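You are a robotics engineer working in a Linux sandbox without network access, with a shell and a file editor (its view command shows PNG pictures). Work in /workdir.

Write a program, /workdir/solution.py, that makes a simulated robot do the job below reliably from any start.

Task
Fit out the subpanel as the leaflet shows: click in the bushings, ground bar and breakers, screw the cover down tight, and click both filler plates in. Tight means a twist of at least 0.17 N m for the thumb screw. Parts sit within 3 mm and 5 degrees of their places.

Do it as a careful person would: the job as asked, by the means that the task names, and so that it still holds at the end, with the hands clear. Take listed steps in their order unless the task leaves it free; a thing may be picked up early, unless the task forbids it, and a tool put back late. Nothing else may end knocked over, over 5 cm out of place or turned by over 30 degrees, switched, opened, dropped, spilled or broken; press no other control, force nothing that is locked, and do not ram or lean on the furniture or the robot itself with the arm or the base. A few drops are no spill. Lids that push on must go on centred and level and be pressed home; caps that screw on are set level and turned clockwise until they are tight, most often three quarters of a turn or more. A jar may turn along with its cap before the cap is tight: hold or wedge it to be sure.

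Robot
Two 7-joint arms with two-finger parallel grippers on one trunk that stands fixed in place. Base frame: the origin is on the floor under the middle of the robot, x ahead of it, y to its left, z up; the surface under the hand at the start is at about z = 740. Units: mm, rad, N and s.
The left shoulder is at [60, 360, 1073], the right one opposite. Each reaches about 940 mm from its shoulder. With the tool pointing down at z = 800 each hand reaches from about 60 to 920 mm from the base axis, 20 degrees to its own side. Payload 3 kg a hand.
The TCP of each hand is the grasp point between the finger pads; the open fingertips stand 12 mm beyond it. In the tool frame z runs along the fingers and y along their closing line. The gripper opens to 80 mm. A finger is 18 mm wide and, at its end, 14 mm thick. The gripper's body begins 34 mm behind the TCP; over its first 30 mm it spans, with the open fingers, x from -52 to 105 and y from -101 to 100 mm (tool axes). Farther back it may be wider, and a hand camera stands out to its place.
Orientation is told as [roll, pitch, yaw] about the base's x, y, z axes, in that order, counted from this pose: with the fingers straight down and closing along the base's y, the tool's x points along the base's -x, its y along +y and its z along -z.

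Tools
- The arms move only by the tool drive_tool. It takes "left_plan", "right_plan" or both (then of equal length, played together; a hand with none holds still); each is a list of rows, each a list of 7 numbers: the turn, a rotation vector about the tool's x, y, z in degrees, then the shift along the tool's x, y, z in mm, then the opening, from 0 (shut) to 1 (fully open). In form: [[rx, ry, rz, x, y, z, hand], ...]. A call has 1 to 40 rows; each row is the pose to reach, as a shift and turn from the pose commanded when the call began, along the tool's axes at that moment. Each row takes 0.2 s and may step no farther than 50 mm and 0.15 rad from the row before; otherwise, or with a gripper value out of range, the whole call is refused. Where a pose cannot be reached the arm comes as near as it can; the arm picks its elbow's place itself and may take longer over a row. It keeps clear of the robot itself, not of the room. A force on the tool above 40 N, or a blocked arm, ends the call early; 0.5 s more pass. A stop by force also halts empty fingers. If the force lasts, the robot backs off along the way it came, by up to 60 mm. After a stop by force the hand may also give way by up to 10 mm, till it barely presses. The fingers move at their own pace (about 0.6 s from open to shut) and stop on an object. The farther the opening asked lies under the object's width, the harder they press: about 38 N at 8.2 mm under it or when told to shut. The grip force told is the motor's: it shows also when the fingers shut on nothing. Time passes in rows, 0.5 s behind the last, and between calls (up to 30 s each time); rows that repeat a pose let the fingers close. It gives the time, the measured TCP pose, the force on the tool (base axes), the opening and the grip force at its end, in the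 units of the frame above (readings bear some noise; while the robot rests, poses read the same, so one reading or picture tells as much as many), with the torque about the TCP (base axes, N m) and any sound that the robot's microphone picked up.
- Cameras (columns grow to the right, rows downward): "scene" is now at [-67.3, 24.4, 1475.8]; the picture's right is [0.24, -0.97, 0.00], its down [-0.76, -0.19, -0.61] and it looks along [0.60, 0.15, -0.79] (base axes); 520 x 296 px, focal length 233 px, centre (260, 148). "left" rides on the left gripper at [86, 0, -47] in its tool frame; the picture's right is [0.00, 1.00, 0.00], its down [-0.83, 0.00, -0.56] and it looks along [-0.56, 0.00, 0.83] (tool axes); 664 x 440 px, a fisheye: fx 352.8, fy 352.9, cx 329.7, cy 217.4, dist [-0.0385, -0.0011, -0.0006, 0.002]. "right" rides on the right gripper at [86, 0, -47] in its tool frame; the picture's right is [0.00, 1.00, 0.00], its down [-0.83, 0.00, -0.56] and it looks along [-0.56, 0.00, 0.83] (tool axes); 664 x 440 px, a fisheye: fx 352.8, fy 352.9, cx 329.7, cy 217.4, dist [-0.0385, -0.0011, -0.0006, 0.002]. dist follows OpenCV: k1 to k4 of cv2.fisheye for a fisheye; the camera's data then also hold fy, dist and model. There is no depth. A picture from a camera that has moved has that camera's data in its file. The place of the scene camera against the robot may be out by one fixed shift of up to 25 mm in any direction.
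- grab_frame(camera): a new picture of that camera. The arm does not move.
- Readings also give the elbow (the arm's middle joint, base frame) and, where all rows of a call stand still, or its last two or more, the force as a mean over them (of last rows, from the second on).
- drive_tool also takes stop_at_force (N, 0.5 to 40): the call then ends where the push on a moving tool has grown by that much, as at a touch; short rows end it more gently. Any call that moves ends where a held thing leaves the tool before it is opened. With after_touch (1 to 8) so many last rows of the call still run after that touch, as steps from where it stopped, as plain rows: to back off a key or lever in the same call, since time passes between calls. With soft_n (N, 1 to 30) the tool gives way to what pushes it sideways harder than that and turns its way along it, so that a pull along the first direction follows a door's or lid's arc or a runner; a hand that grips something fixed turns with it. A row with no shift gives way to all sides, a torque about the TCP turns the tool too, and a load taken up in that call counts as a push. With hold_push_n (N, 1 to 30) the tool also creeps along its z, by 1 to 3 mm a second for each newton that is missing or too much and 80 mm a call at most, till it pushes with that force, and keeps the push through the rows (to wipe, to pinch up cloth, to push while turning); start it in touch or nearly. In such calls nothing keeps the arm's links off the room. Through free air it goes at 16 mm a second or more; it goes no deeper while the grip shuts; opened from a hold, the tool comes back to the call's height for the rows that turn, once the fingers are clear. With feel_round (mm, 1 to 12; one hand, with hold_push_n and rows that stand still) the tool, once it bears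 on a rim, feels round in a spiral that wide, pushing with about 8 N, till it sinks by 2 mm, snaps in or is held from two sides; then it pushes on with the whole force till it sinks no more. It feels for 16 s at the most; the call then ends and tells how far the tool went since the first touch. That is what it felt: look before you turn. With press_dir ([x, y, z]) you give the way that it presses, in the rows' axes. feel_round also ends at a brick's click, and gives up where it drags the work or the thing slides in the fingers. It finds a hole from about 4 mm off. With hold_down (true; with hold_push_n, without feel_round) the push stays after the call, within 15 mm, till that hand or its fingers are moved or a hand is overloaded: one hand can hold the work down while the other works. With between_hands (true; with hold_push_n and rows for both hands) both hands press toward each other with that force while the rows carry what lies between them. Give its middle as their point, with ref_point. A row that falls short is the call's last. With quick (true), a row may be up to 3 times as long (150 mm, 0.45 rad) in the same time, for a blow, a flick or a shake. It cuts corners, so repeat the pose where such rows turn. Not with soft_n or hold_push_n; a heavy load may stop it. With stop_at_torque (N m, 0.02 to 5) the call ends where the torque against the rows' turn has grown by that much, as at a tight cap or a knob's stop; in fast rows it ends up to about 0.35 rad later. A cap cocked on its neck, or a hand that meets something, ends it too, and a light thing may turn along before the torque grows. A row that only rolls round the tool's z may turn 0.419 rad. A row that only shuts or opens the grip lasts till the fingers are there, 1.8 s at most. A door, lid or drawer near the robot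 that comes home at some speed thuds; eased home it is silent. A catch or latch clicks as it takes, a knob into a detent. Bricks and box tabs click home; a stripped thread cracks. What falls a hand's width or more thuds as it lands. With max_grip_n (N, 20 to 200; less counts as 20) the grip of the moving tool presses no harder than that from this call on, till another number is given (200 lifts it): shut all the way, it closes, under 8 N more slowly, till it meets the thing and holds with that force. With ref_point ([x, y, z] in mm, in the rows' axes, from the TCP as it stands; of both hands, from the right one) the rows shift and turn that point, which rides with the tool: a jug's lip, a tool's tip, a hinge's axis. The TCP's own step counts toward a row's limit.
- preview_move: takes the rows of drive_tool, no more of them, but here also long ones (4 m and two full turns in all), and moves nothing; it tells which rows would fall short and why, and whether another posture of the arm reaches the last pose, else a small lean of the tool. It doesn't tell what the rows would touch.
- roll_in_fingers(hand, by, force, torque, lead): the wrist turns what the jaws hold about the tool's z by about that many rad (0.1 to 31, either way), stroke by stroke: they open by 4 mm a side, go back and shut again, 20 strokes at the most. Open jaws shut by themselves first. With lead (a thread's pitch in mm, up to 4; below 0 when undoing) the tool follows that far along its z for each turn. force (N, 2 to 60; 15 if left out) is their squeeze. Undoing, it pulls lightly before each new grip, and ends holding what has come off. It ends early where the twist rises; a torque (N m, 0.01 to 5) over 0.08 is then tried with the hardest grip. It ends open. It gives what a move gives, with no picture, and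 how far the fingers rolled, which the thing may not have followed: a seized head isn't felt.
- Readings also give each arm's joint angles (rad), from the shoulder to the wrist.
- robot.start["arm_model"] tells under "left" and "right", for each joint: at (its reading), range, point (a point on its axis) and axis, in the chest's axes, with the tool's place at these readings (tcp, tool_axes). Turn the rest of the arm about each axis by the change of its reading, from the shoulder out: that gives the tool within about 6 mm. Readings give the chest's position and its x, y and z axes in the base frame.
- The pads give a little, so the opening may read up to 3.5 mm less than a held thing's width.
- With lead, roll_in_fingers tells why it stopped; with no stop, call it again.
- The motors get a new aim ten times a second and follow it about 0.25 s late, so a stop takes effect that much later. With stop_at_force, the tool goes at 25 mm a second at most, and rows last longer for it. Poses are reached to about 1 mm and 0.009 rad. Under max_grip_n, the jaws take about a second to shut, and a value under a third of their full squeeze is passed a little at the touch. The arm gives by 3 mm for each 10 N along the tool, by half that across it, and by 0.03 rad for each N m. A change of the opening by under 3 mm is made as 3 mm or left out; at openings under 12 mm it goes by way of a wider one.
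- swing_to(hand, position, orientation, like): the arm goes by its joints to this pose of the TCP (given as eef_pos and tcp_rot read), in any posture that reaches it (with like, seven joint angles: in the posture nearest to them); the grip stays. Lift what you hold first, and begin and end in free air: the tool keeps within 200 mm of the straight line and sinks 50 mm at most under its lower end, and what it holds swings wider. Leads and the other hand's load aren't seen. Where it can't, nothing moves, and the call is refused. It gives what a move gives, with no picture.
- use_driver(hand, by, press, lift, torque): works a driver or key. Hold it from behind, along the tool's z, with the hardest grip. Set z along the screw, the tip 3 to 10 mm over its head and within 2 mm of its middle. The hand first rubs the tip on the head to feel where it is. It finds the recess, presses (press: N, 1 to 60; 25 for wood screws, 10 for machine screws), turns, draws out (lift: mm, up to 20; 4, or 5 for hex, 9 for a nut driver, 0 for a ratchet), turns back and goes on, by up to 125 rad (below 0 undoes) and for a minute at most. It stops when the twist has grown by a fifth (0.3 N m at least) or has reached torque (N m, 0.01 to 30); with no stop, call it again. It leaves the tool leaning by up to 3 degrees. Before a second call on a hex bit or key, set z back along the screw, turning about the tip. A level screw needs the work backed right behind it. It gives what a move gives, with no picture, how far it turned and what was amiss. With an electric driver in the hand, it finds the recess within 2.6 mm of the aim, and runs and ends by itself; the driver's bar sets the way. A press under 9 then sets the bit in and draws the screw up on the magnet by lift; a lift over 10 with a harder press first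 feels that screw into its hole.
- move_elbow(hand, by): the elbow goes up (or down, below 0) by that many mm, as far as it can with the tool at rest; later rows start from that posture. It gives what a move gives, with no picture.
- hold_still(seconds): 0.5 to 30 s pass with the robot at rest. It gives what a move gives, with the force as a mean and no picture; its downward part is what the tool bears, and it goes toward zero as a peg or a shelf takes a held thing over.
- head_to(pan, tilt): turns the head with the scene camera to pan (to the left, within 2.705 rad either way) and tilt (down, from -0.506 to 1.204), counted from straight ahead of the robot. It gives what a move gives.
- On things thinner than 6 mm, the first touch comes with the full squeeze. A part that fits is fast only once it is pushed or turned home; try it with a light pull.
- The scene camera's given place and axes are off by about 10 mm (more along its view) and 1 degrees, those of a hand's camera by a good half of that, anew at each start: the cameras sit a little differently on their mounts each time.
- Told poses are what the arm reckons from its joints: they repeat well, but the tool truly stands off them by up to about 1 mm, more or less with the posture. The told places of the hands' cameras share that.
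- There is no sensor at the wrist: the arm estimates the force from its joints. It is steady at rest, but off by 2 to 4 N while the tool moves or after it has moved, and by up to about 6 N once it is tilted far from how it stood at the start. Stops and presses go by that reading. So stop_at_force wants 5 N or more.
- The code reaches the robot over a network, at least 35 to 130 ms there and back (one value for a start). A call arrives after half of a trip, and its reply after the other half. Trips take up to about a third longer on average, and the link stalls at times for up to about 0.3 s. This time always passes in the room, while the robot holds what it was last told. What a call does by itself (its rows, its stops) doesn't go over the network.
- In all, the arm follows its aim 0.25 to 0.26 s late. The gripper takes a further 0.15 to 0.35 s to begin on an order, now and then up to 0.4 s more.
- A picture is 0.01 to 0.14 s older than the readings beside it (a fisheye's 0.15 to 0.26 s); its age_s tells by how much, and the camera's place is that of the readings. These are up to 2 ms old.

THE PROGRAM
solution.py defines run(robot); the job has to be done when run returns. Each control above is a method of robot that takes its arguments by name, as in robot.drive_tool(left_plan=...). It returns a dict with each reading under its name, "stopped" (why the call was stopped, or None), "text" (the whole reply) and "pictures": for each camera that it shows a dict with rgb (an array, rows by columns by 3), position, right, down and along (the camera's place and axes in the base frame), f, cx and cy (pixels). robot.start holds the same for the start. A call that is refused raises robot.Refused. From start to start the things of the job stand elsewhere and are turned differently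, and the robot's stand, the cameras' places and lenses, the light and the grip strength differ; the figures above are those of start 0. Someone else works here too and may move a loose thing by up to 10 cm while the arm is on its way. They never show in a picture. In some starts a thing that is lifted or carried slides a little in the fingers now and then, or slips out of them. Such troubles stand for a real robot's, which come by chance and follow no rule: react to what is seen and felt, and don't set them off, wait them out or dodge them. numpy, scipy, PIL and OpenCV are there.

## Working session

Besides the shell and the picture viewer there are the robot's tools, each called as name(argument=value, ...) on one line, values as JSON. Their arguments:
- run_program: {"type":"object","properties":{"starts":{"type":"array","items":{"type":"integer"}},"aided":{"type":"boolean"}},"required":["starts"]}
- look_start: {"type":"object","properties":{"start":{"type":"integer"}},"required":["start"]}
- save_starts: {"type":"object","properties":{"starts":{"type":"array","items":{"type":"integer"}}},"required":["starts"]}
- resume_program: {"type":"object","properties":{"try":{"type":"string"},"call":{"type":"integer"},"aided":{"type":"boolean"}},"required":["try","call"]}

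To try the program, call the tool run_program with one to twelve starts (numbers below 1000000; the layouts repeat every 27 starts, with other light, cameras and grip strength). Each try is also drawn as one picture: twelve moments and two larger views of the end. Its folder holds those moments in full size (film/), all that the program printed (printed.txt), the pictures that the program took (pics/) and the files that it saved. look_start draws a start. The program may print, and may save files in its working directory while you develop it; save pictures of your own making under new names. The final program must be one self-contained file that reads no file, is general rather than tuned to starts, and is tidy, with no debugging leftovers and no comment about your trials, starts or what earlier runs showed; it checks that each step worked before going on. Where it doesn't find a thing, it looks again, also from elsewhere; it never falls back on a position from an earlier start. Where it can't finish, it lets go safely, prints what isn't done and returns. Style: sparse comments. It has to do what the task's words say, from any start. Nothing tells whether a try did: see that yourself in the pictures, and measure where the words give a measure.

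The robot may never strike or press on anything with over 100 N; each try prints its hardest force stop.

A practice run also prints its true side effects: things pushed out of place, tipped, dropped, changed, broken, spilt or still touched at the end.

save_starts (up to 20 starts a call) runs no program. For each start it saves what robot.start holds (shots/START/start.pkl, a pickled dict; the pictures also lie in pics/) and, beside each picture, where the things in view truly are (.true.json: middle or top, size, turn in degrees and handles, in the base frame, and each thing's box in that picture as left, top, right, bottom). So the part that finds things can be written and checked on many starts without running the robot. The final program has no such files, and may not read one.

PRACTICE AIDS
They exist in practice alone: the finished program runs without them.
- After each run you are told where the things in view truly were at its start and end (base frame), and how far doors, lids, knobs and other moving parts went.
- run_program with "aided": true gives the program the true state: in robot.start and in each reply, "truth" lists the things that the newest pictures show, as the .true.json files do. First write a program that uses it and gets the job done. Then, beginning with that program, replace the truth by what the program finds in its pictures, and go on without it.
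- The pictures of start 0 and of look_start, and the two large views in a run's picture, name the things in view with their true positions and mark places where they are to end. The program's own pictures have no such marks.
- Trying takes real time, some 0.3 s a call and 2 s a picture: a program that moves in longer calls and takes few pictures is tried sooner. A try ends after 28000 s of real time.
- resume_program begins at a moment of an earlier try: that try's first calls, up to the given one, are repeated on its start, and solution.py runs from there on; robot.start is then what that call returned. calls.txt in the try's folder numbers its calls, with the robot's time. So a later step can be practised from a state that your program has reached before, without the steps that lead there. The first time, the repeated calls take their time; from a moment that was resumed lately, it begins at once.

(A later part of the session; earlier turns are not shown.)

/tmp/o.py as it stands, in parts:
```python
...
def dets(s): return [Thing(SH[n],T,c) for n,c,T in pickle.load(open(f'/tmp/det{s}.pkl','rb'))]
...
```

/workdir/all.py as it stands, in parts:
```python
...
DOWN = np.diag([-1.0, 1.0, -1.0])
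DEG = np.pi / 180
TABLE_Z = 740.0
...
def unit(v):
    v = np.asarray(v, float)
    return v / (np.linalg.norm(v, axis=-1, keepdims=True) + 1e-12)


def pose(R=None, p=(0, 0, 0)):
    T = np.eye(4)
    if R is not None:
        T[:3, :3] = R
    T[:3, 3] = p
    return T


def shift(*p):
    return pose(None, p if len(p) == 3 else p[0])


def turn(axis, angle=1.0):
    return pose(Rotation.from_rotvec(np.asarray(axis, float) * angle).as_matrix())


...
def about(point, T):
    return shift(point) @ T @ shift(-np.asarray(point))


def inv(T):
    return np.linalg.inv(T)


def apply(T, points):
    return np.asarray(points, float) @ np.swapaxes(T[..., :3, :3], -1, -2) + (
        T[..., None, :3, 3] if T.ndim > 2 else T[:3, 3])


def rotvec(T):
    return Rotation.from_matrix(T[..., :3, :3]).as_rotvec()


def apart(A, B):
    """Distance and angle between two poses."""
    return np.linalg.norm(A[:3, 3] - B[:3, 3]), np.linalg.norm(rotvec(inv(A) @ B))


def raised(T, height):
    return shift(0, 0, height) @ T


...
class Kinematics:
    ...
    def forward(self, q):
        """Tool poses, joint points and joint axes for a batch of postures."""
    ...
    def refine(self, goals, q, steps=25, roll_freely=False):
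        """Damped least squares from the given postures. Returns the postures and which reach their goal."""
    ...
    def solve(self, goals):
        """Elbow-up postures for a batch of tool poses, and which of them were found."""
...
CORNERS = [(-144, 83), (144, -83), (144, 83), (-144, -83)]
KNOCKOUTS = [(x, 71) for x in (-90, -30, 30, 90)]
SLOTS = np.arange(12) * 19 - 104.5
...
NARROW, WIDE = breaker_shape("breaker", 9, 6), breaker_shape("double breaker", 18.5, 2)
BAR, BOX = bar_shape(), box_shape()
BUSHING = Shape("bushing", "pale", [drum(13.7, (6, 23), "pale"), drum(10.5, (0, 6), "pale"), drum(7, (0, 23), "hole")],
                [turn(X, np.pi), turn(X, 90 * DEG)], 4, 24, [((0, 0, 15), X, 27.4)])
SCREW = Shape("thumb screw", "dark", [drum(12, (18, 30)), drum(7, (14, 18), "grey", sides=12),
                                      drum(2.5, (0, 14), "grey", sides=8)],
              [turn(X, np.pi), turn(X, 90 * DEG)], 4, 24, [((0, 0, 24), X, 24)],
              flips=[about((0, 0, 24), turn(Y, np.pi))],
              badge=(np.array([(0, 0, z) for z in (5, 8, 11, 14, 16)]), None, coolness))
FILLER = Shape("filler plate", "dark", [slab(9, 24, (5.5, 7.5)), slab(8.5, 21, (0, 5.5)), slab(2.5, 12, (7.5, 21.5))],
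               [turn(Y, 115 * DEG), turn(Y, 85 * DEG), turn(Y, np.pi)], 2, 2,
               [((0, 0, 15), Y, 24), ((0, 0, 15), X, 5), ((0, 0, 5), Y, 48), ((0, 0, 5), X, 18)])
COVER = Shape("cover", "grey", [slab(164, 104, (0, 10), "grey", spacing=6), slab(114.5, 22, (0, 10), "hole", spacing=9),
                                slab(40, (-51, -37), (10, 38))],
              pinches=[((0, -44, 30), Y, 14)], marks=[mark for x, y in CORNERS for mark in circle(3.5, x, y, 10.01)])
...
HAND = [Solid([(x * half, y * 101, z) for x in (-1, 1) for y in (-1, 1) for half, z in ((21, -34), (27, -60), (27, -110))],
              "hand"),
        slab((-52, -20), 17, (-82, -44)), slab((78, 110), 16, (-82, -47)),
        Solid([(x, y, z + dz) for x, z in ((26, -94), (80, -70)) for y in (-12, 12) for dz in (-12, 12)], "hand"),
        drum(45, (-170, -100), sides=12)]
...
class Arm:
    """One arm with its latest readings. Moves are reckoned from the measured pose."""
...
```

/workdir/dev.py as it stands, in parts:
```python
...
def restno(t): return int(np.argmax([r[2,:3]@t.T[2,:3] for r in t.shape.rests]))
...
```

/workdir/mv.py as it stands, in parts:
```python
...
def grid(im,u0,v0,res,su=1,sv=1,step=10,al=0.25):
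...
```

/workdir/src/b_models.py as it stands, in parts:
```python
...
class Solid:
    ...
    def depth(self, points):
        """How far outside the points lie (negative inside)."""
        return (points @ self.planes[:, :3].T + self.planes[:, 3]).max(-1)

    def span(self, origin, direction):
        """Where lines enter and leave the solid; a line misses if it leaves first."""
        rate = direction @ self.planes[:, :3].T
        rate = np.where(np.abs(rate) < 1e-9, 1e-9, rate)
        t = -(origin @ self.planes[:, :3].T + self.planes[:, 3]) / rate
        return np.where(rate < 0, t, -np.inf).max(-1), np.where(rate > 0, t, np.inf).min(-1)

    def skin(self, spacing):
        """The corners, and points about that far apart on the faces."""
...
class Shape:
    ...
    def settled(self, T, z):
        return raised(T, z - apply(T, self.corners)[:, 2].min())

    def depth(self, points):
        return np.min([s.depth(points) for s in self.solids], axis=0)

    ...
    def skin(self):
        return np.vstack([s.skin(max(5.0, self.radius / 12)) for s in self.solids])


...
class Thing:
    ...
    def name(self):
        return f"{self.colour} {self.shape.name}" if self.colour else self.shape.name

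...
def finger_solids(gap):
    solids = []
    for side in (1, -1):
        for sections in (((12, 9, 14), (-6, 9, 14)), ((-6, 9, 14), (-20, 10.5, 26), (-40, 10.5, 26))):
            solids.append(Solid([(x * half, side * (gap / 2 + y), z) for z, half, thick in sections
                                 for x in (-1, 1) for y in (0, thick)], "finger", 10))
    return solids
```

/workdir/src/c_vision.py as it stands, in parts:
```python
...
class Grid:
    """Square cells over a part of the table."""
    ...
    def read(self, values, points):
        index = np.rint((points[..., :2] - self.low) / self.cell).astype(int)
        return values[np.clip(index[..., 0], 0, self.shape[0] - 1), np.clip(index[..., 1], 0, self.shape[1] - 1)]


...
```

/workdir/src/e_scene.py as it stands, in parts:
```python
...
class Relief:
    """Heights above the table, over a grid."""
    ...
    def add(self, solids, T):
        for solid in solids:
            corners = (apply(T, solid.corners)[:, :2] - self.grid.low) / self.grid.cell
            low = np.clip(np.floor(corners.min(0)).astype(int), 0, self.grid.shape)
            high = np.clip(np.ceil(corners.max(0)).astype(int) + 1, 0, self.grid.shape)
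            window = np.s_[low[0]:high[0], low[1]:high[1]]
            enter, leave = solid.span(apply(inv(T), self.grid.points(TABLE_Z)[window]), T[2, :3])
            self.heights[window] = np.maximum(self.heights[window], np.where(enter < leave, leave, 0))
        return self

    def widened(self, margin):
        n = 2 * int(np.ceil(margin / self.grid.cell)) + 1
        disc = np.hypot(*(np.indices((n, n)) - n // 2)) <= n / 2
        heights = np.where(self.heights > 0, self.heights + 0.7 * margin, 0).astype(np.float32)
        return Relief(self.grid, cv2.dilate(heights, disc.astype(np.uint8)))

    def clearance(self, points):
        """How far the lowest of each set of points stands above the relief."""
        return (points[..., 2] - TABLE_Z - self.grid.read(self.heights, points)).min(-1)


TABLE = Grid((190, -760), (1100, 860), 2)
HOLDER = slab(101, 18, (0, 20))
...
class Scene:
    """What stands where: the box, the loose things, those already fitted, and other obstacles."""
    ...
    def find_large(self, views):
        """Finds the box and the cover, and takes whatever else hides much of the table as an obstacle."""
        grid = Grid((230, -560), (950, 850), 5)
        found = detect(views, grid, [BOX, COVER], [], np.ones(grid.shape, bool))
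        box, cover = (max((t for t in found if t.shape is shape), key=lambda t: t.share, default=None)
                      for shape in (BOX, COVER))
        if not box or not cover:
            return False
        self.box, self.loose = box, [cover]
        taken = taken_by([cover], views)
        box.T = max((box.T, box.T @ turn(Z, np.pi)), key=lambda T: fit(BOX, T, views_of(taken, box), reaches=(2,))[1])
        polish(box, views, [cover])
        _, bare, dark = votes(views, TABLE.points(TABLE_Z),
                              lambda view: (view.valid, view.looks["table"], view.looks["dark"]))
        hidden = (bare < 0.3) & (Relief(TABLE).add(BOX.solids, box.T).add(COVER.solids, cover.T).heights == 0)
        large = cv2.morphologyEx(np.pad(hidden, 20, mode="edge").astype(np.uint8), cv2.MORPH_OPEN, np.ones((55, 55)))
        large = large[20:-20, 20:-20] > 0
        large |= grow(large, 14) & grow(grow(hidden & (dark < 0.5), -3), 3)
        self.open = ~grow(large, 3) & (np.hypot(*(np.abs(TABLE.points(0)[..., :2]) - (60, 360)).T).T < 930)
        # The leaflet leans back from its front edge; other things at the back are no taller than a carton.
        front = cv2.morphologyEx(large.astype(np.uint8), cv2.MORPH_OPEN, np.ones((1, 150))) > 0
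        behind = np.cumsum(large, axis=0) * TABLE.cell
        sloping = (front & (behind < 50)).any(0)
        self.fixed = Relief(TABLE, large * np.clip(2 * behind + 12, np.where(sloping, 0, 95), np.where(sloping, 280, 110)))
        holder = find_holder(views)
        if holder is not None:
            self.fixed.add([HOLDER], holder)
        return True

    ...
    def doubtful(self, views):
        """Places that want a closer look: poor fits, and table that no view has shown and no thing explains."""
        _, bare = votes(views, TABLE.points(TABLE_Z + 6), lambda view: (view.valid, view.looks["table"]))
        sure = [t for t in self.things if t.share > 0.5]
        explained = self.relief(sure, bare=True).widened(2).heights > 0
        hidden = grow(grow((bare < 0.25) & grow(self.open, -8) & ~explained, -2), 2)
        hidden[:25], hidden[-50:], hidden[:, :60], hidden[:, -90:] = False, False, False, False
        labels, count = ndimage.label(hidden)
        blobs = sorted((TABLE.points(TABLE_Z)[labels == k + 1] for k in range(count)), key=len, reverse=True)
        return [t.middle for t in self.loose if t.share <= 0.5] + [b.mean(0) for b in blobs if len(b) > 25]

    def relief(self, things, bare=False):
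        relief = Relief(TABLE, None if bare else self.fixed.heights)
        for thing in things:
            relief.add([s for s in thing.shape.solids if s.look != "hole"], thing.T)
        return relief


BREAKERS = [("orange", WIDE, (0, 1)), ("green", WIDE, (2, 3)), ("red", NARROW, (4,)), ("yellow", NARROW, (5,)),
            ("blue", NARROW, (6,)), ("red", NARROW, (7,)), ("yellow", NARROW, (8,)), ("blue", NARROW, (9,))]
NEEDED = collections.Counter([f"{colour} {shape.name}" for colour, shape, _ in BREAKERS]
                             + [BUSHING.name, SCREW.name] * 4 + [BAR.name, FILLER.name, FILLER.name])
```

```bash
cd /workdir && python - <<'E'
s=open('/workdir/src/e_scene.py').read()
s=s.replace('''            window = np.s_[low[0]:high[0], low[1]:high[1]]
            enter, leave = solid.span(apply(inv(T), self.grid.points(TABLE_Z)[window]), T[2, :3])
            self.heights[window] = np.maximum(self.heights[window], np.where(enter < leave, leave, 0))
''','''            window = np.s_[low[0]:high[0], low[1]:high[1]]
            xy = np.moveaxis(np.mgrid[window], 0, -1) * self.grid.cell + self.grid.low
            enter, leave = solid.span(apply(inv(T), np.insert(xy, 2, TABLE_Z, axis=2)), T[2, :3])
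            self.heights[window] = np.maximum(self.heights[window], np.where(enter < leave, leave, 0))
''')
s=s.replace('''    def widened(self, margin):
        n = 2 * int(np.ceil(margin / self.grid.cell)) + 1
''','''    def on(self, grid):
        rows, columns = (np.rint(np.arange(n) * grid.cell / self.grid.cell).astype(int).clip(0, m - 1)
                         for n, m in zip(grid.shape, self.grid.shape))
        return Relief(grid, self.heights[np.ix_(rows, columns)])

    def widened(self, margin):
        n = 2 * int(np.ceil(margin / self.grid.cell)) + 1
''')
s=s.replace('''TABLE = Grid((190, -760), (1100, 860), 2)''','''FINE, TABLE, COARSE = (Grid((190, -760), (1100, 860), cell) for cell in (1, 2, 4))''')
s=s.replace("self.relief(sure, bare=True).widened(2)","Relief(TABLE).with_things(sure).widened(2)")
a=s.index("\n    def relief(self, things"); b=s.index("\n\nBREAKERS")
s=s[:a]+s[b:]
s=s.replace('''    def on(self, grid):''','''    def with_things(self, things):
        for thing in things:
            self.add([s for s in thing.shape.solids if s.look != "hole"], thing.T)
        return self

    def on(self, grid):''')
s=s.replace("Relief(TABLE).add(BOX.solids, box.T).add(COVER.solids, cover.T)","Relief(TABLE).with_things(self.things)")
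open('/workdir/src/e_scene.py','w').write(s)
E
cat > src/f_plan.py <<'E'


# ---------------------------------------------------------------- grasps and seats

HOVER = 125.0
PLAY = 9.0
HAND_POINTS = np.vstack([solid.skin(9 if solid is not HAND[-1] else 16) for solid in HAND])
BALL_POINTS = unit([p for p in itertools.product((-1, 0, 1), (-1, 0, 1), (-1, 0)) if any(p)])


@functools.lru_cache(None)
def finger_points(gap):
    return np.vstack([solid.skin(4.5) for solid in finger_solids(gap)])


def from_above(tips, x=0.0, y=0.0, flip=0):
    """The tool pointing down on a part and closing along its y, with the fingertips at that height."""
    return shift(x, y, tips + 12) @ turn(Z, flip * np.pi) @ pose(DOWN)


# The grasps that leave room for the fingers at each part's seat, with the width that they hold.
FITTING = {
    NARROW: [(from_above(41.7, 2, flip=flip), 42) for flip in (0, 1)],
    WIDE: [(from_above(41.7, flip=flip), 42) for flip in (0, 1)],
    BUSHING: [(from_above(18), 27.4)],
    BAR: [(from_above(8, x), 10) for x in (0, -8, 8)],
    SCREW: [(from_above(19.5), 24)],
    FILLER: [(from_above(8.3, 2.5, flip=flip), 24) for flip in (0, 1)],
    COVER: [(from_above(21.3, y=-44, flip=flip), 14) for flip in (0, 1)],
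}


@functools.lru_cache(None)
def grasps(shape):
    """Tool poses in the shape's frame, with their widths, their costs, and a number shared by similar ones."""
    pad = np.array(list(itertools.product(np.arange(-8, 9, 2), [0], np.arange(-5, 12, 2))), np.float32)
    offsets = np.array([shift(-x, 0, -z) for x in (-6, -3, 0, 3, 6) for z in (-1, 2, 4, 6, 8, 10)])
    rows = [(T, width, 0.1 * k, -1 - k) for k, (T, width) in enumerate(FITTING[shape])]
    ways = itertools.product(shape.pinches, (0,) if shape.round else (0, np.pi), np.arange(0, 360, 7.5) * DEG)
    for kind, ((centre, line, width), flip, angle) in enumerate(ways if shape is not COVER else ()):
        across = np.roll(line, 1)
        poses = pose(np.c_[np.cross(line, across), line, across], centre) @ turn(Z, flip) @ turn(Y, angle) @ offsets
        touch = np.array([shape.depth(apply(poses, pad + side * (width / 2 - 0.5) * Y)) < 0 for side in (1, -1)])
        for T, sides in zip(poses, touch.transpose(1, 0, 2)):
            if sides.sum(1).min() >= 6 and sides.sum() >= 20:
                contact = np.vstack([pad[side] for side in sides]).mean(0)
                lever = (apply(inv(T), shape.middle) - contact) * (1, 0, 1)
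                cost = 40 / sides.sum() + 0.02 * np.linalg.norm(lever) + 0.03 * np.linalg.norm(contact - 3 * Z)
                rows.append((T, width, cost, kind))
    return [np.array(column) for column in zip(*rows)]


@dataclasses.dataclass(eq=False)
class Seat:
    name: str       # of the part that goes there
    shape: Shape
    poses: list     # in which the part may be brought in, in the box's frame
    place: str


def seats():
    """The leaflet's steps, as groups of seats that may be filled in any order."""
    lean = about((0, 0, 0), turn(X, -12 * DEG))
    bushings = [Seat(BUSHING.name, BUSHING, [shift(x, y, 4.5) @ turn(Z, a * DEG) for a in (90, -90, 80, -80, 100, -100)],
                     f"hole {k + 1}") for k, (x, y) in enumerate(KNOCKOUTS)]
    bar = Seat(BAR.name, BAR, list(shift(0, -76, 10.5) @ lean @ BAR.alike), "its clips")
    breakers = [Seat(f"{colour} {shape.name}", shape, [shift(SLOTS[list(slots)].mean(), 0, 26)], f"slot {slots[0] + 1}")
                for colour, shape, slots in BREAKERS]
    cover = Seat(COVER.name, COVER, [shift(0, 0, 61)], "the box")
    screws = [Seat(SCREW.name, SCREW, list(shift(x, y, 62) @ SCREW.alike), f"corner {k + 1}")
              for k, (x, y) in enumerate(CORNERS)]
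    fillers = [Seat(FILLER.name, FILLER, [shift(SLOTS[k], 0, 65.5)], f"slot {k + 1}") for k in (10, 11)]
    return [bushings, *([seat] for seat in (bar, *breakers, cover)), screws, *([seat] for seat in fillers)]


# ---------------------------------------------------------------- planning

@dataclasses.dataclass(eq=False)
class Stop:
    """A tool pose for an arm, with the pose and posture from which it is approached, and the thing in hand."""
    arm: object
    T: np.ndarray
    before: np.ndarray
    q: np.ndarray
    cost: float
    hold: np.ndarray = None     # the thing's pose in the tool's frame
    width: float = 0.0
    seat: Seat = None


def in_chunks(order, size, most):
    return [order[k:k + size] for k in range(0, min(len(order), most), size)]


def hands_apart(A, gap_a, B, gap_b):
    """How much two hands have to spare beyond a safe distance."""
    spare = np.inf
    for (T, gap), (U, other_gap) in (((A, gap_a), (B, gap_b)), ((B, gap_b), (A, gap_a))):
        fingers, body = (apply(inv(U) @ T, points) for points in (finger_points(gap), HAND_POINTS))
        for points, solids, safe in ((fingers, finger_solids(other_gap), 2.5), (fingers, HAND, 6), (body, HAND, 8)):
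            spare = min(spare, min(solid.depth(points).min() for solid in solids) - safe)
    return spare


def arms_apart(arm, q, other, other_q):
    """The gap between two arms, for postures of the first."""
    def balls(kinematics, postures):
        centres, radii = kinematics.balls(postures)
        hand = apply(kinematics.forward(postures)[0], [(0, -65, -70), (0, 65, -70), (85, 0, -65), (0, 0, -15)])
        return np.concatenate([centres, hand], axis=1), np.r_[radii, 55, 55, 30, 35]
    (a, ra), (b, rb) = balls(arm.kinematics, q), balls(other.kinematics, np.atleast_2d(other_q))
    gaps = np.linalg.norm(a[:, :, None] - b[:, None], axis=3) - ra[:, None] - rb
    return gaps[:, :-4].min((1, 2)), gaps.min((1, 2))


class Planner:
    """Finds grasps, places and ways for one thing among all the others."""

    def __init__(self, scene, arms, thing=None, without=(), banned=()):
        self.scene, self.arms, self.thing, self.banned = scene, arms, thing, banned
        self.others = [t for t in scene.things if t is not thing and t not in without]
        self.wide = scene.fixed.on(COARSE).with_things(self.others).widened(22)
        self.random = np.random.default_rng(len(banned))

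    @functools.cached_property
    def reliefs(self):
        relief = self.scene.fixed.on(FINE).with_things(self.others)
        return relief.widened(2), relief.widened(4), relief.widened(9)

    def crowding(self, poses, width, own=None):
        """A cost for each tool pose that grows as the hand nears other things; infinite where it would touch."""
        tight, safe, roomy = self.reliefs
        cost, left = np.full(len(poses), np.inf), np.arange(len(poses))
        fingers = finger_points(round(width + PLAY))
        checks = [(tight, fingers[::7], 1.8), (safe, HAND_POINTS[::9], 3), (tight, fingers, 1.8), (safe, HAND_POINTS, 3)]
        if own:
            checks[2:2] = [(own, finger_points(round(width + 2.5)), 0.2), (own, fingers, 0.2), (own, HAND_POINTS, 3)]
        for relief, points, least in checks:
            left = left[relief.clearance(apply(poses[left], points)) > least]
        cost[left] = (np.clip(3 - roomy.clearance(apply(poses[left], fingers[::2])), 0, 4) * 0.1
                      + np.clip(12 - roomy.clearance(apply(poses[left], HAND_POINTS[::2])), 0, 12) * 0.06)
        return cost

    def arm_room(self, arm, q):
        centres, radii = arm.kinematics.balls(q)
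        room = self.wide.clearance((centres[:, :, None] + radii[:, None, None] * BALL_POINTS).reshape(len(q), -1, 3))
        from_base = np.linalg.norm((centres[:, 3:] - arm.kinematics.points[0])[..., :2], axis=2).min(1) - 170
        return np.minimum(room, np.minimum(from_base, centres[:, 3:, 0].min(1) - 110))

    def reach(self, arm, poses, before=None):
        """Postures from which these tool poses are approached, and their costs; infinite if there is none."""
        before = raised(poses, HOVER) if before is None else before
        kinematics, cost = arm.kinematics, np.full(len(poses), np.inf)
        q, ok = kinematics.solve(poses)
        for side, T in self.banned:
            ok &= [side != arm.side or np.any(np.array(apart(T, U)) > (25, 0.3)) for U in poses]
        if ok.any():
            low = q[ok]
            q[ok], fine = kinematics.refine(before[ok], low)
            spare = np.minimum(*(np.minimum(p - kinematics.low, kinematics.high - p).min(1) for p in (low, q[ok])))
            fine &= (self.arm_room(arm, low) > 5) & (np.abs(q[ok] - low).max(1) < 0.9)
            cost[ok] = np.where(fine, 3 * np.clip(0.45 - spare, 0, 1) + np.abs(low[:, 2]) * 0.3
                                + 2 * np.clip(0.3 - np.abs(np.sin(low[:, 5])), 0, 1), np.inf)
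        return q, cost

    def picks(self, T, fitting=False, most=400):
        """Ways to take the thing up from a pose, the best first."""
        shape = self.thing.shape
        local, widths, costs, kinds = grasps(shape)
        turns, index = np.divmod(np.arange(shape.symmetry * len(local)), len(local))
        poses = T @ shape.alike[turns] @ local[index]
        down, level = -poses[:, 2, 2], np.abs(poses[:, 2, 1])
        good = (down > 0.15) & (level < (0.45 if not shape.round or abs(T[2, 2]) > 0.9 else 0.1))
        good &= (kinds[index] < 0) | (not fitting or shape is SCREW)
        cost = np.where(good, costs[index] + 1.2 * np.arccos(down.clip(0, 1)) ** 2, np.inf)
        middle = apply(T, shape.middle)
        reach = shape.radius + 10
        own = Relief(Grid(middle - reach, middle + reach, 0.5)).with_things([Thing(shape, T)])
        for width in np.unique(widths):
            some = np.flatnonzero(good & (widths[index] == width))
            cost[some] += self.crowding(poses[some], width, own)
        order = np.argsort(cost)[:np.isfinite(cost).sum()]
        groups = kinds[index[order]] * 100 + turns[order]
        first = np.unique(groups, return_index=True)[1]
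        last = len(order) - 1 - np.unique(groups[::-1], return_index=True)[1]
        picks = []
        for chosen in (order[np.sort(first)][:most], order[np.union1d(first, last)]):
            for arm in self.arms if len(chosen) and not picks else ():
                postures, strain = self.reach(arm, poses[chosen])
                strain += 0.001 * np.clip(-arm.sign * middle[1], 0, None)
                picks += [Stop(arm, poses[k], raised(poses[k], HOVER), q, cost[k] + extra, inv(local[index[k]]),
                               widths[index[k]]) for k, q, extra in zip(chosen, postures, strain) if np.isfinite(extra)]
        return sorted(picks, key=lambda pick: pick.cost)

    def to_seat(self, arm, hold, width, seats):
        """The best way to bring the held thing into one of the seats, if its hold allows that."""
        shape = self.thing.shape
        if shape is not SCREW:
            spin = shape.alike if shape.round else [np.eye(4)]
            errors = [inv(T) @ S @ inv(hold) for T, w in FITTING[shape] for S in spin if abs(w - width) < 1]
            if not any(np.linalg.norm(rotvec(E)) < 0.09 and np.all(np.abs(E[:3, 3]) < (4, 3, 2.2)) for E in errors):
                return None
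        options = [(seat, self.scene.box.T @ T @ inv(hold)) for seat in seats for T in seat.poses]
        poses = np.array([T for _, T in options])
        postures, cost = self.reach(arm, poses)
        cost += np.array([0.02 * k for seat in seats for k in range(len(seat.poses))]) * (shape is not SCREW)
        if shape is SCREW:
            cost += self.crowding(poses, width) + 2.5 * np.arccos((-poses[:, 2, 2]).clip(-1, 1)) ** 2
        k = cost.argmin()
        if np.isfinite(cost[k]):
            return Stop(arm, poses[k], raised(poses[k], HOVER), postures[k], cost[k], hold, width, options[k][0])

    def direct(self, T, seats):
        """A pick from this pose that goes straight into a seat."""
        best, known = None, {}
        for pick in self.picks(T, fitting=True):
            key = (pick.arm, pick.hold.round(1).tobytes())
            if best and pick.cost > best.cost or key not in known and len(known) > 30:
                break
            if key not in known:
                known[key] = self.to_seat(pick.arm, pick.hold, pick.width, seats)
            if known[key] and (not best or pick.cost + known[key].cost < best.cost):
                best = dataclasses.replace(pick, cost=pick.cost + known[key].cost)
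        return best

    def rests_for(self, hold, width, upright):
        """The ways of resting in which a hand with this hold can set the thing down, each with a cost."""
        shape, found = self.thing.shape, []
        for k, rest in enumerate(shape.rests):
            for T in rest @ (shape.alike if shape.symmetry > 1 and abs(rest[2, 2]) < 0.9 else shape.alike[:1]):
                tool = shape.settled(T, 0) @ inv(hold)
                room = apply(tool, HAND_POINTS)[:, 2].min(), apply(tool, finger_points(round(width + PLAY)))[:, 2].min()
                if room[0] > 4 and room[1] > 1 and abs(tool[2, 1]) < 0.2 and tool[2, 2] < -0.1:
                    unstable = k == 0 and shape is SCREW or k > 2
                    if not upright or (k == 0) != (shape is SCREW):
                        found.append((0.3 * tool[2, 2] + 4 / room[0] + (k > 0) + 2 * unstable + 0.3, shape.settled(T, 0)))
        return sorted(found, key=lambda rest: rest[0])

    @functools.cached_property
    def spots(self):
        """Free places on the table, with a cost that favours room and nearness to both arms."""
        taken = (self.reliefs[0].on(TABLE).heights > 0) | ~self.scene.open
        taken[:15] = True
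        places = Grid((250, -560), (700, 620), 30).points(TABLE_Z).reshape(-1, 3)
        room = TABLE.read(ndimage.distance_transform_edt(~taken) * TABLE.cell, places) - self.thing.shape.radius
        cost = np.linalg.norm(places[:, :2] - (390, self.scene.box.T[1, 3] / 2), axis=1) / 250 + np.clip(70 - room, 0, 70) / 30
        return places[room > 12], cost[room > 12]

    def to_table(self, arm, hold, width, seats=None, away=None):
        """A way to set the held thing down; with seats, so that it can then be taken straight into one."""
        places, costs = self.spots
        if away is not None:
            costs = costs + 10 * (np.linalg.norm(places[:, :2] - away[:2], axis=1) < 170)
        yaws = np.array([turn(Z, a * DEG) for a in range(0, 360, 15)])
        for _, rest in self.rests_for(hold, width, bool(seats))[:2]:
            k, j = np.divmod(np.arange(len(places) * len(yaws)), len(yaws))
            poses = (yaws @ rest @ inv(hold))[j]
            poses[:, :3, 3] += places[k]
            cost, tries = costs[k] + self.random.random(len(k)) * 0.4, 0
            for some in in_chunks(np.argsort(cost), 250, 3000):
                total = cost[some] + self.crowding(raised(poses[some], 0.8), width + 6) * 2
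                some, total = some[np.isfinite(total)], total[np.isfinite(total)]
                postures, strain = self.reach(arm, poses[some])
                for n in np.argsort(total + strain)[:min(np.isfinite(strain).sum(), 5)]:
                    T, tries = poses[some[n]], tries + 1
                    if tries <= 12 and (not seats or self.direct(T @ hold, seats)):
                        return Stop(arm, T, raised(T, HOVER), postures[n], total[n] + strain[n], hold, width)
                if tries > 12:
                    break

    def takes(self, hold, width):
        """Grasps for fitting by which the other hand can take the thing over, with the room to spare."""
        shape, giver, found = self.thing.shape, inv(hold), []
        for (T, w), S in itertools.product(FITTING[shape], shape.alike):
            if (S @ T)[:3, 2] @ giver[:3, 2] > 0.3:
                continue
            spare = np.inf
            for back, opened in ((0, False), (0, True), (12, True), (30, True), (60, True)):
                off, more = shift(0, 0, -back), opened * (PLAY + 3)
                spare = min(spare, hands_apart(giver, round(width), S @ T @ off, round(w + more)))
                if spare > 0 and opened:
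                    spare = min(spare, hands_apart(giver @ off, round(width + more), S @ T, round(w)))
                if spare <= 0:
                    break
            if spare > 0:
                found.append((spare, S @ T, w))
        return sorted(found, key=lambda take: -take[0])

    def to_hand(self, arm, hold, width):
        """Where both hands meet to pass the thing over: the giver's stop and the taker's."""
        other = next(a for a in self.arms if a is not arm)
        for _, take, taken_width in self.takes(hold, width)[:2]:
            poses = np.array([pose(R) for R in Rotation.random(6000, rng=self.random).as_matrix()])
            poses = poses @ shift(-self.thing.shape.middle)
            poses[:, :3, 3] += self.random.uniform((380, -100, 930), (520, 100, 1000), (len(poses), 3))
            tools = poses @ inv(hold), poses @ take
            cost = -sum(T[:, :3, 2] @ unit((0.25, -0.7 * a.sign, -0.65)) for T, a in zip(tools, (arm, other)))
            for some in in_chunks(np.argsort(cost), 150, 900):
                back = [T[some] @ shift(0, 0, -110) for T in tools]
                (q, strain), (other_q, other_strain) = (
                    self.reach(a, T[some], B) for a, T, B in zip((arm, other), tools, back))
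                total = cost[some] + strain + other_strain
                for n in np.argsort(total)[:np.isfinite(total).sum()]:
                    give, grab = (T[some[n]] for T in tools)
                    there = [a.kinematics.refine(T[None], p[n:n + 1])[0] for a, T, p in ((arm, give, q), (other, grab, other_q))]
                    room = min(self.wide.clearance(apply(T, HAND_POINTS)) for T in (give, grab))
                    if room > 50 and min(arms_apart(arm, there[0], other, there[1])[0],
                                         arms_apart(other, there[1], arm, there[0])[0]) > 10:
                        return (Stop(arm, give, back[0][n], there[0][0], total[n], hold, width),
                                Stop(other, grab, back[1][n], other_q[n], total[n], inv(take), taken_width))

    def plan(self, seats):
        """The next pick on the thing's way into a seat and what to do with it then, or None."""
        pick = self.direct(self.thing.T, seats)
        if pick:
            return "seat", pick
        picks = self.picks(self.thing.T)
        rested = [(rests[0][0] + pick.cost, pick) for pick in picks[:300]
                  for rests in [self.rests_for(pick.hold, pick.width, True)] if rests]
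        for _, pick in sorted(rested, key=lambda option: option[0])[:5]:
            if self.to_table(pick.arm, pick.hold, pick.width, seats):
                return "regrasp", pick
        if self.thing.shape is not COVER:
            passed = [(pick.cost + 1 / (1 + takes[0][0]), pick) for pick in picks[:60]
                      for takes in [self.takes(pick.hold, pick.width)] if takes]
            for _, pick in sorted(passed, key=lambda option: option[0])[:3]:
                if self.to_hand(pick.arm, pick.hold, pick.width):
                    return "pass", pick
        return self.plan_move(picks)

    def plan_move(self, picks):
        rested = [(rests[0][0] + pick.cost, pick) for pick in picks[:100]
                  for rests in [self.rests_for(pick.hold, pick.width, False)] if rests]
        for _, pick in sorted(rested, key=lambda option: option[0])[:5]:
            if self.to_table(pick.arm, pick.hold, pick.width):
                return "move", pick
E
cat > /tmp/p.py <<'E'
exec(open('/tmp/o.py').read())
class Fake: pass
def load(s):
    r=Fake(); r.start=pickle.load(open(f'shots/{s%27}/start.pkl','rb')); arms=[Arm(r,'left'),Arm(r,'right')]
    sc=Scene(); ts=dets(s); sc.box=[t for t in ts if t.shape is BOX][0]; sc.loose=[t for t in ts if t.shape is not BOX]
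    H,sc.open=pickle.load(open(f'/tmp/fix{s}.pkl','rb')); sc.fixed=Relief(TABLE,H)
    return sc,arms
def tilt(T): return int(np.arccos(np.clip(-T[2,2],-1,1))/DEG)
def simulate(s):
    sc,arms=load(s); log=[]; t0=time.time()
    for group in seats():
        group=list(group); tries=0
        while group:
            tries+=1
            cands=[t for t in sc.loose if t.name==group[0].name]
            if not cands: log.append('NONE '+group[0].name); break
            P={t:Planner(sc,arms,t) for t in cands}
            ds=[(p.cost,t,p) for t in cands for p in [P[t].direct(t.T,group)] if p]
            res=None
            if ds: _,t,p=min(ds,key=lambda d:d[0]); res=('seat',p)
            else:
                for t in cands:
                    res=P[t].plan(group)
                    if res: break
            tag=group[0].shape.name.split()[-1][:3]+('W' if group[0].shape is WIDE else '')
            if not res or tries>12:
                log.append(f'**STUCK {tag}{restno(t)}@{t.middle[:2].round().astype(int).tolist()}**'); sc.loose.remove(t); group.pop(); continue
            kind,p=res; pl=P[t]; arm,hold,w=p.arm,p.hold,p.width; txt=f'{tag}{restno(t)}{arm.side[0]}{tilt(p.T)}'
            if kind=='pass':
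                g,k=pl.to_hand(arm,hold,w); arm,hold,w=k.arm,k.hold,k.width; txt+='>pass'
                kind='seat' if pl.to_seat(arm,hold,w,group) else 'regrasp'
            if kind=='seat':
                st=pl.to_seat(arm,hold,w,group); t.T=st.T@hold; sc.loose.remove(t); sc.fitted.append(t); group.remove(st.seat)
                if tilt(p.T)>3 or 'pass' in txt: log.append(txt+f'>in{tilt(st.T)}')
            else:
                st=pl.to_table(arm,hold,w,group if kind=='regrasp' else None) or pl.to_table(arm,hold,w)
                t.T=st.T@hold; log.append(txt+f'>{kind[:2]}{tilt(st.T)}')
    print(s,int(time.time()-t0),'s',' '.join(log),flush=True)
if __name__=='__main__':
    for s in map(int,sys.argv[1:]): simulate(s)
E
sleep 120; cat /tmp/d1.txt /tmp/d2.txt; ps aux | grep -c "d.py"
```

```text
40 6 31 [0.83, 0.96] [2, 6, 2, 4, 4, 2] fil [(0, 0.99), (0, 0.95)] scr [0, 0, 0, 0] bar [(1, 0.98), (2, 0.46)] bbgorryy
   40 ground bar 2 [860. 357. 745.] [ 0. -1. -0.] 0.46  
48 6 34 [0.78, 0.96] [2, 6, 2, 4, 4, 2] fil [(0, 0.82), (0, 0.71)] scr [2, 0, 0, 0] bar [(1, 0.82), (2, 0.44)] bbgorryy
   48 thumb screw 0 [ 841. -177.  758.] [0.02 0.01 1.  ] 0.84  
   48 ground bar 2 [864. 389. 745.] [ 0. -1. -0.] 0.44  
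27 6 34 [0.75, 0.96] [2, 6, 2, 4, 4, 2] fil [(0, 0.71), (0, 0.74)] scr [0, 0, 0, 0] bar [(2, 0.94), (2, 0.41)] bbgorryy
   27 ground bar 2 [854. 351. 745.] [ 0. -1. -0.] 0.41  
   53 thumb screw 0 [ 800. -175.  759.] [ 0.02 -0.01  1.  ] 0.95 ('thumb screw', array([ 0.04, -0.13, -1.87])) 
3
```

```bash
cd /workdir; ls; wc -l src/*.py; cat /tmp/d1.txt /tmp/d2.txt | tail -60; ls /tmp/det*.pkl | wc -l; pgrep -af python
```

```text
all.py
box0.pkl
cal0.pkl
cal0r.pkl
dev.py
exp.py
mv.py
old
pics
runs
shots
show.py
show2.py
solution.py
src
start0
t6.py
t9.py
tr.py
v
xlib.py
  157 src/a_core.py
  200 src/b_models.py
  479 src/c_vision.py
   54 src/d_arm.py
  135 src/e_scene.py
  336 src/f_plan.py
 1361 total
40 6 31 [0.83, 0.96] [2, 6, 2, 4, 4, 2] fil [(0, 0.99), (0, 0.95)] scr [0, 0, 0, 0] bar [(1, 0.98), (2, 0.46)] bbgorryy
   40 ground bar 2 [860. 357. 745.] [ 0. -1. -0.] 0.46  
48 6 34 [0.78, 0.96] [2, 6, 2, 4, 4, 2] fil [(0, 0.82), (0, 0.71)] scr [2, 0, 0, 0] bar [(1, 0.82), (2, 0.44)] bbgorryy
   48 thumb screw 0 [ 841. -177.  758.] [0.02 0.01 1.  ] 0.84  
   48 ground bar 2 [864. 389. 745.] [ 0. -1. -0.] 0.44  
27 6 34 [0.75, 0.96] [2, 6, 2, 4, 4, 2] fil [(0, 0.71), (0, 0.74)] scr [0, 0, 0, 0] bar [(2, 0.94), (2, 0.41)] bbgorryy
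   27 ground bar 2 [854. 351. 745.] [ 0. -1. -0.] 0.41  
   32 thumb screw 0 [ 840. -167.  758.] [ 0.03 -0.    1.  ] 0.84 ('thumb screw', array([-0.36, -1.88, -2.67])) 
   33 yellow breaker 2 [ 703. -159.  752.] [ 1.   -0.02 -0.02] 0.74 ('ground fault', array([0.64, 1.51, 2.86])) 
   33 blue breaker 1 [ 884. -261.  749.] [-1. -0.  0.] 0.53 ('fifteen amp ', array([0.84, 3.77, 0.  ])) 
   53 thumb screw 0 [ 800. -175.  759.] [ 0.02 -0.01  1.  ] 0.95 ('thumb screw', array([ 0.04, -0.13, -1.87])) 
   47 ground bar 1 [763. 156. 745.] [0. 1. 0.] 0.69 ('ground bar', array([ 3.73, -0.07,  0.  ])) 
27
```

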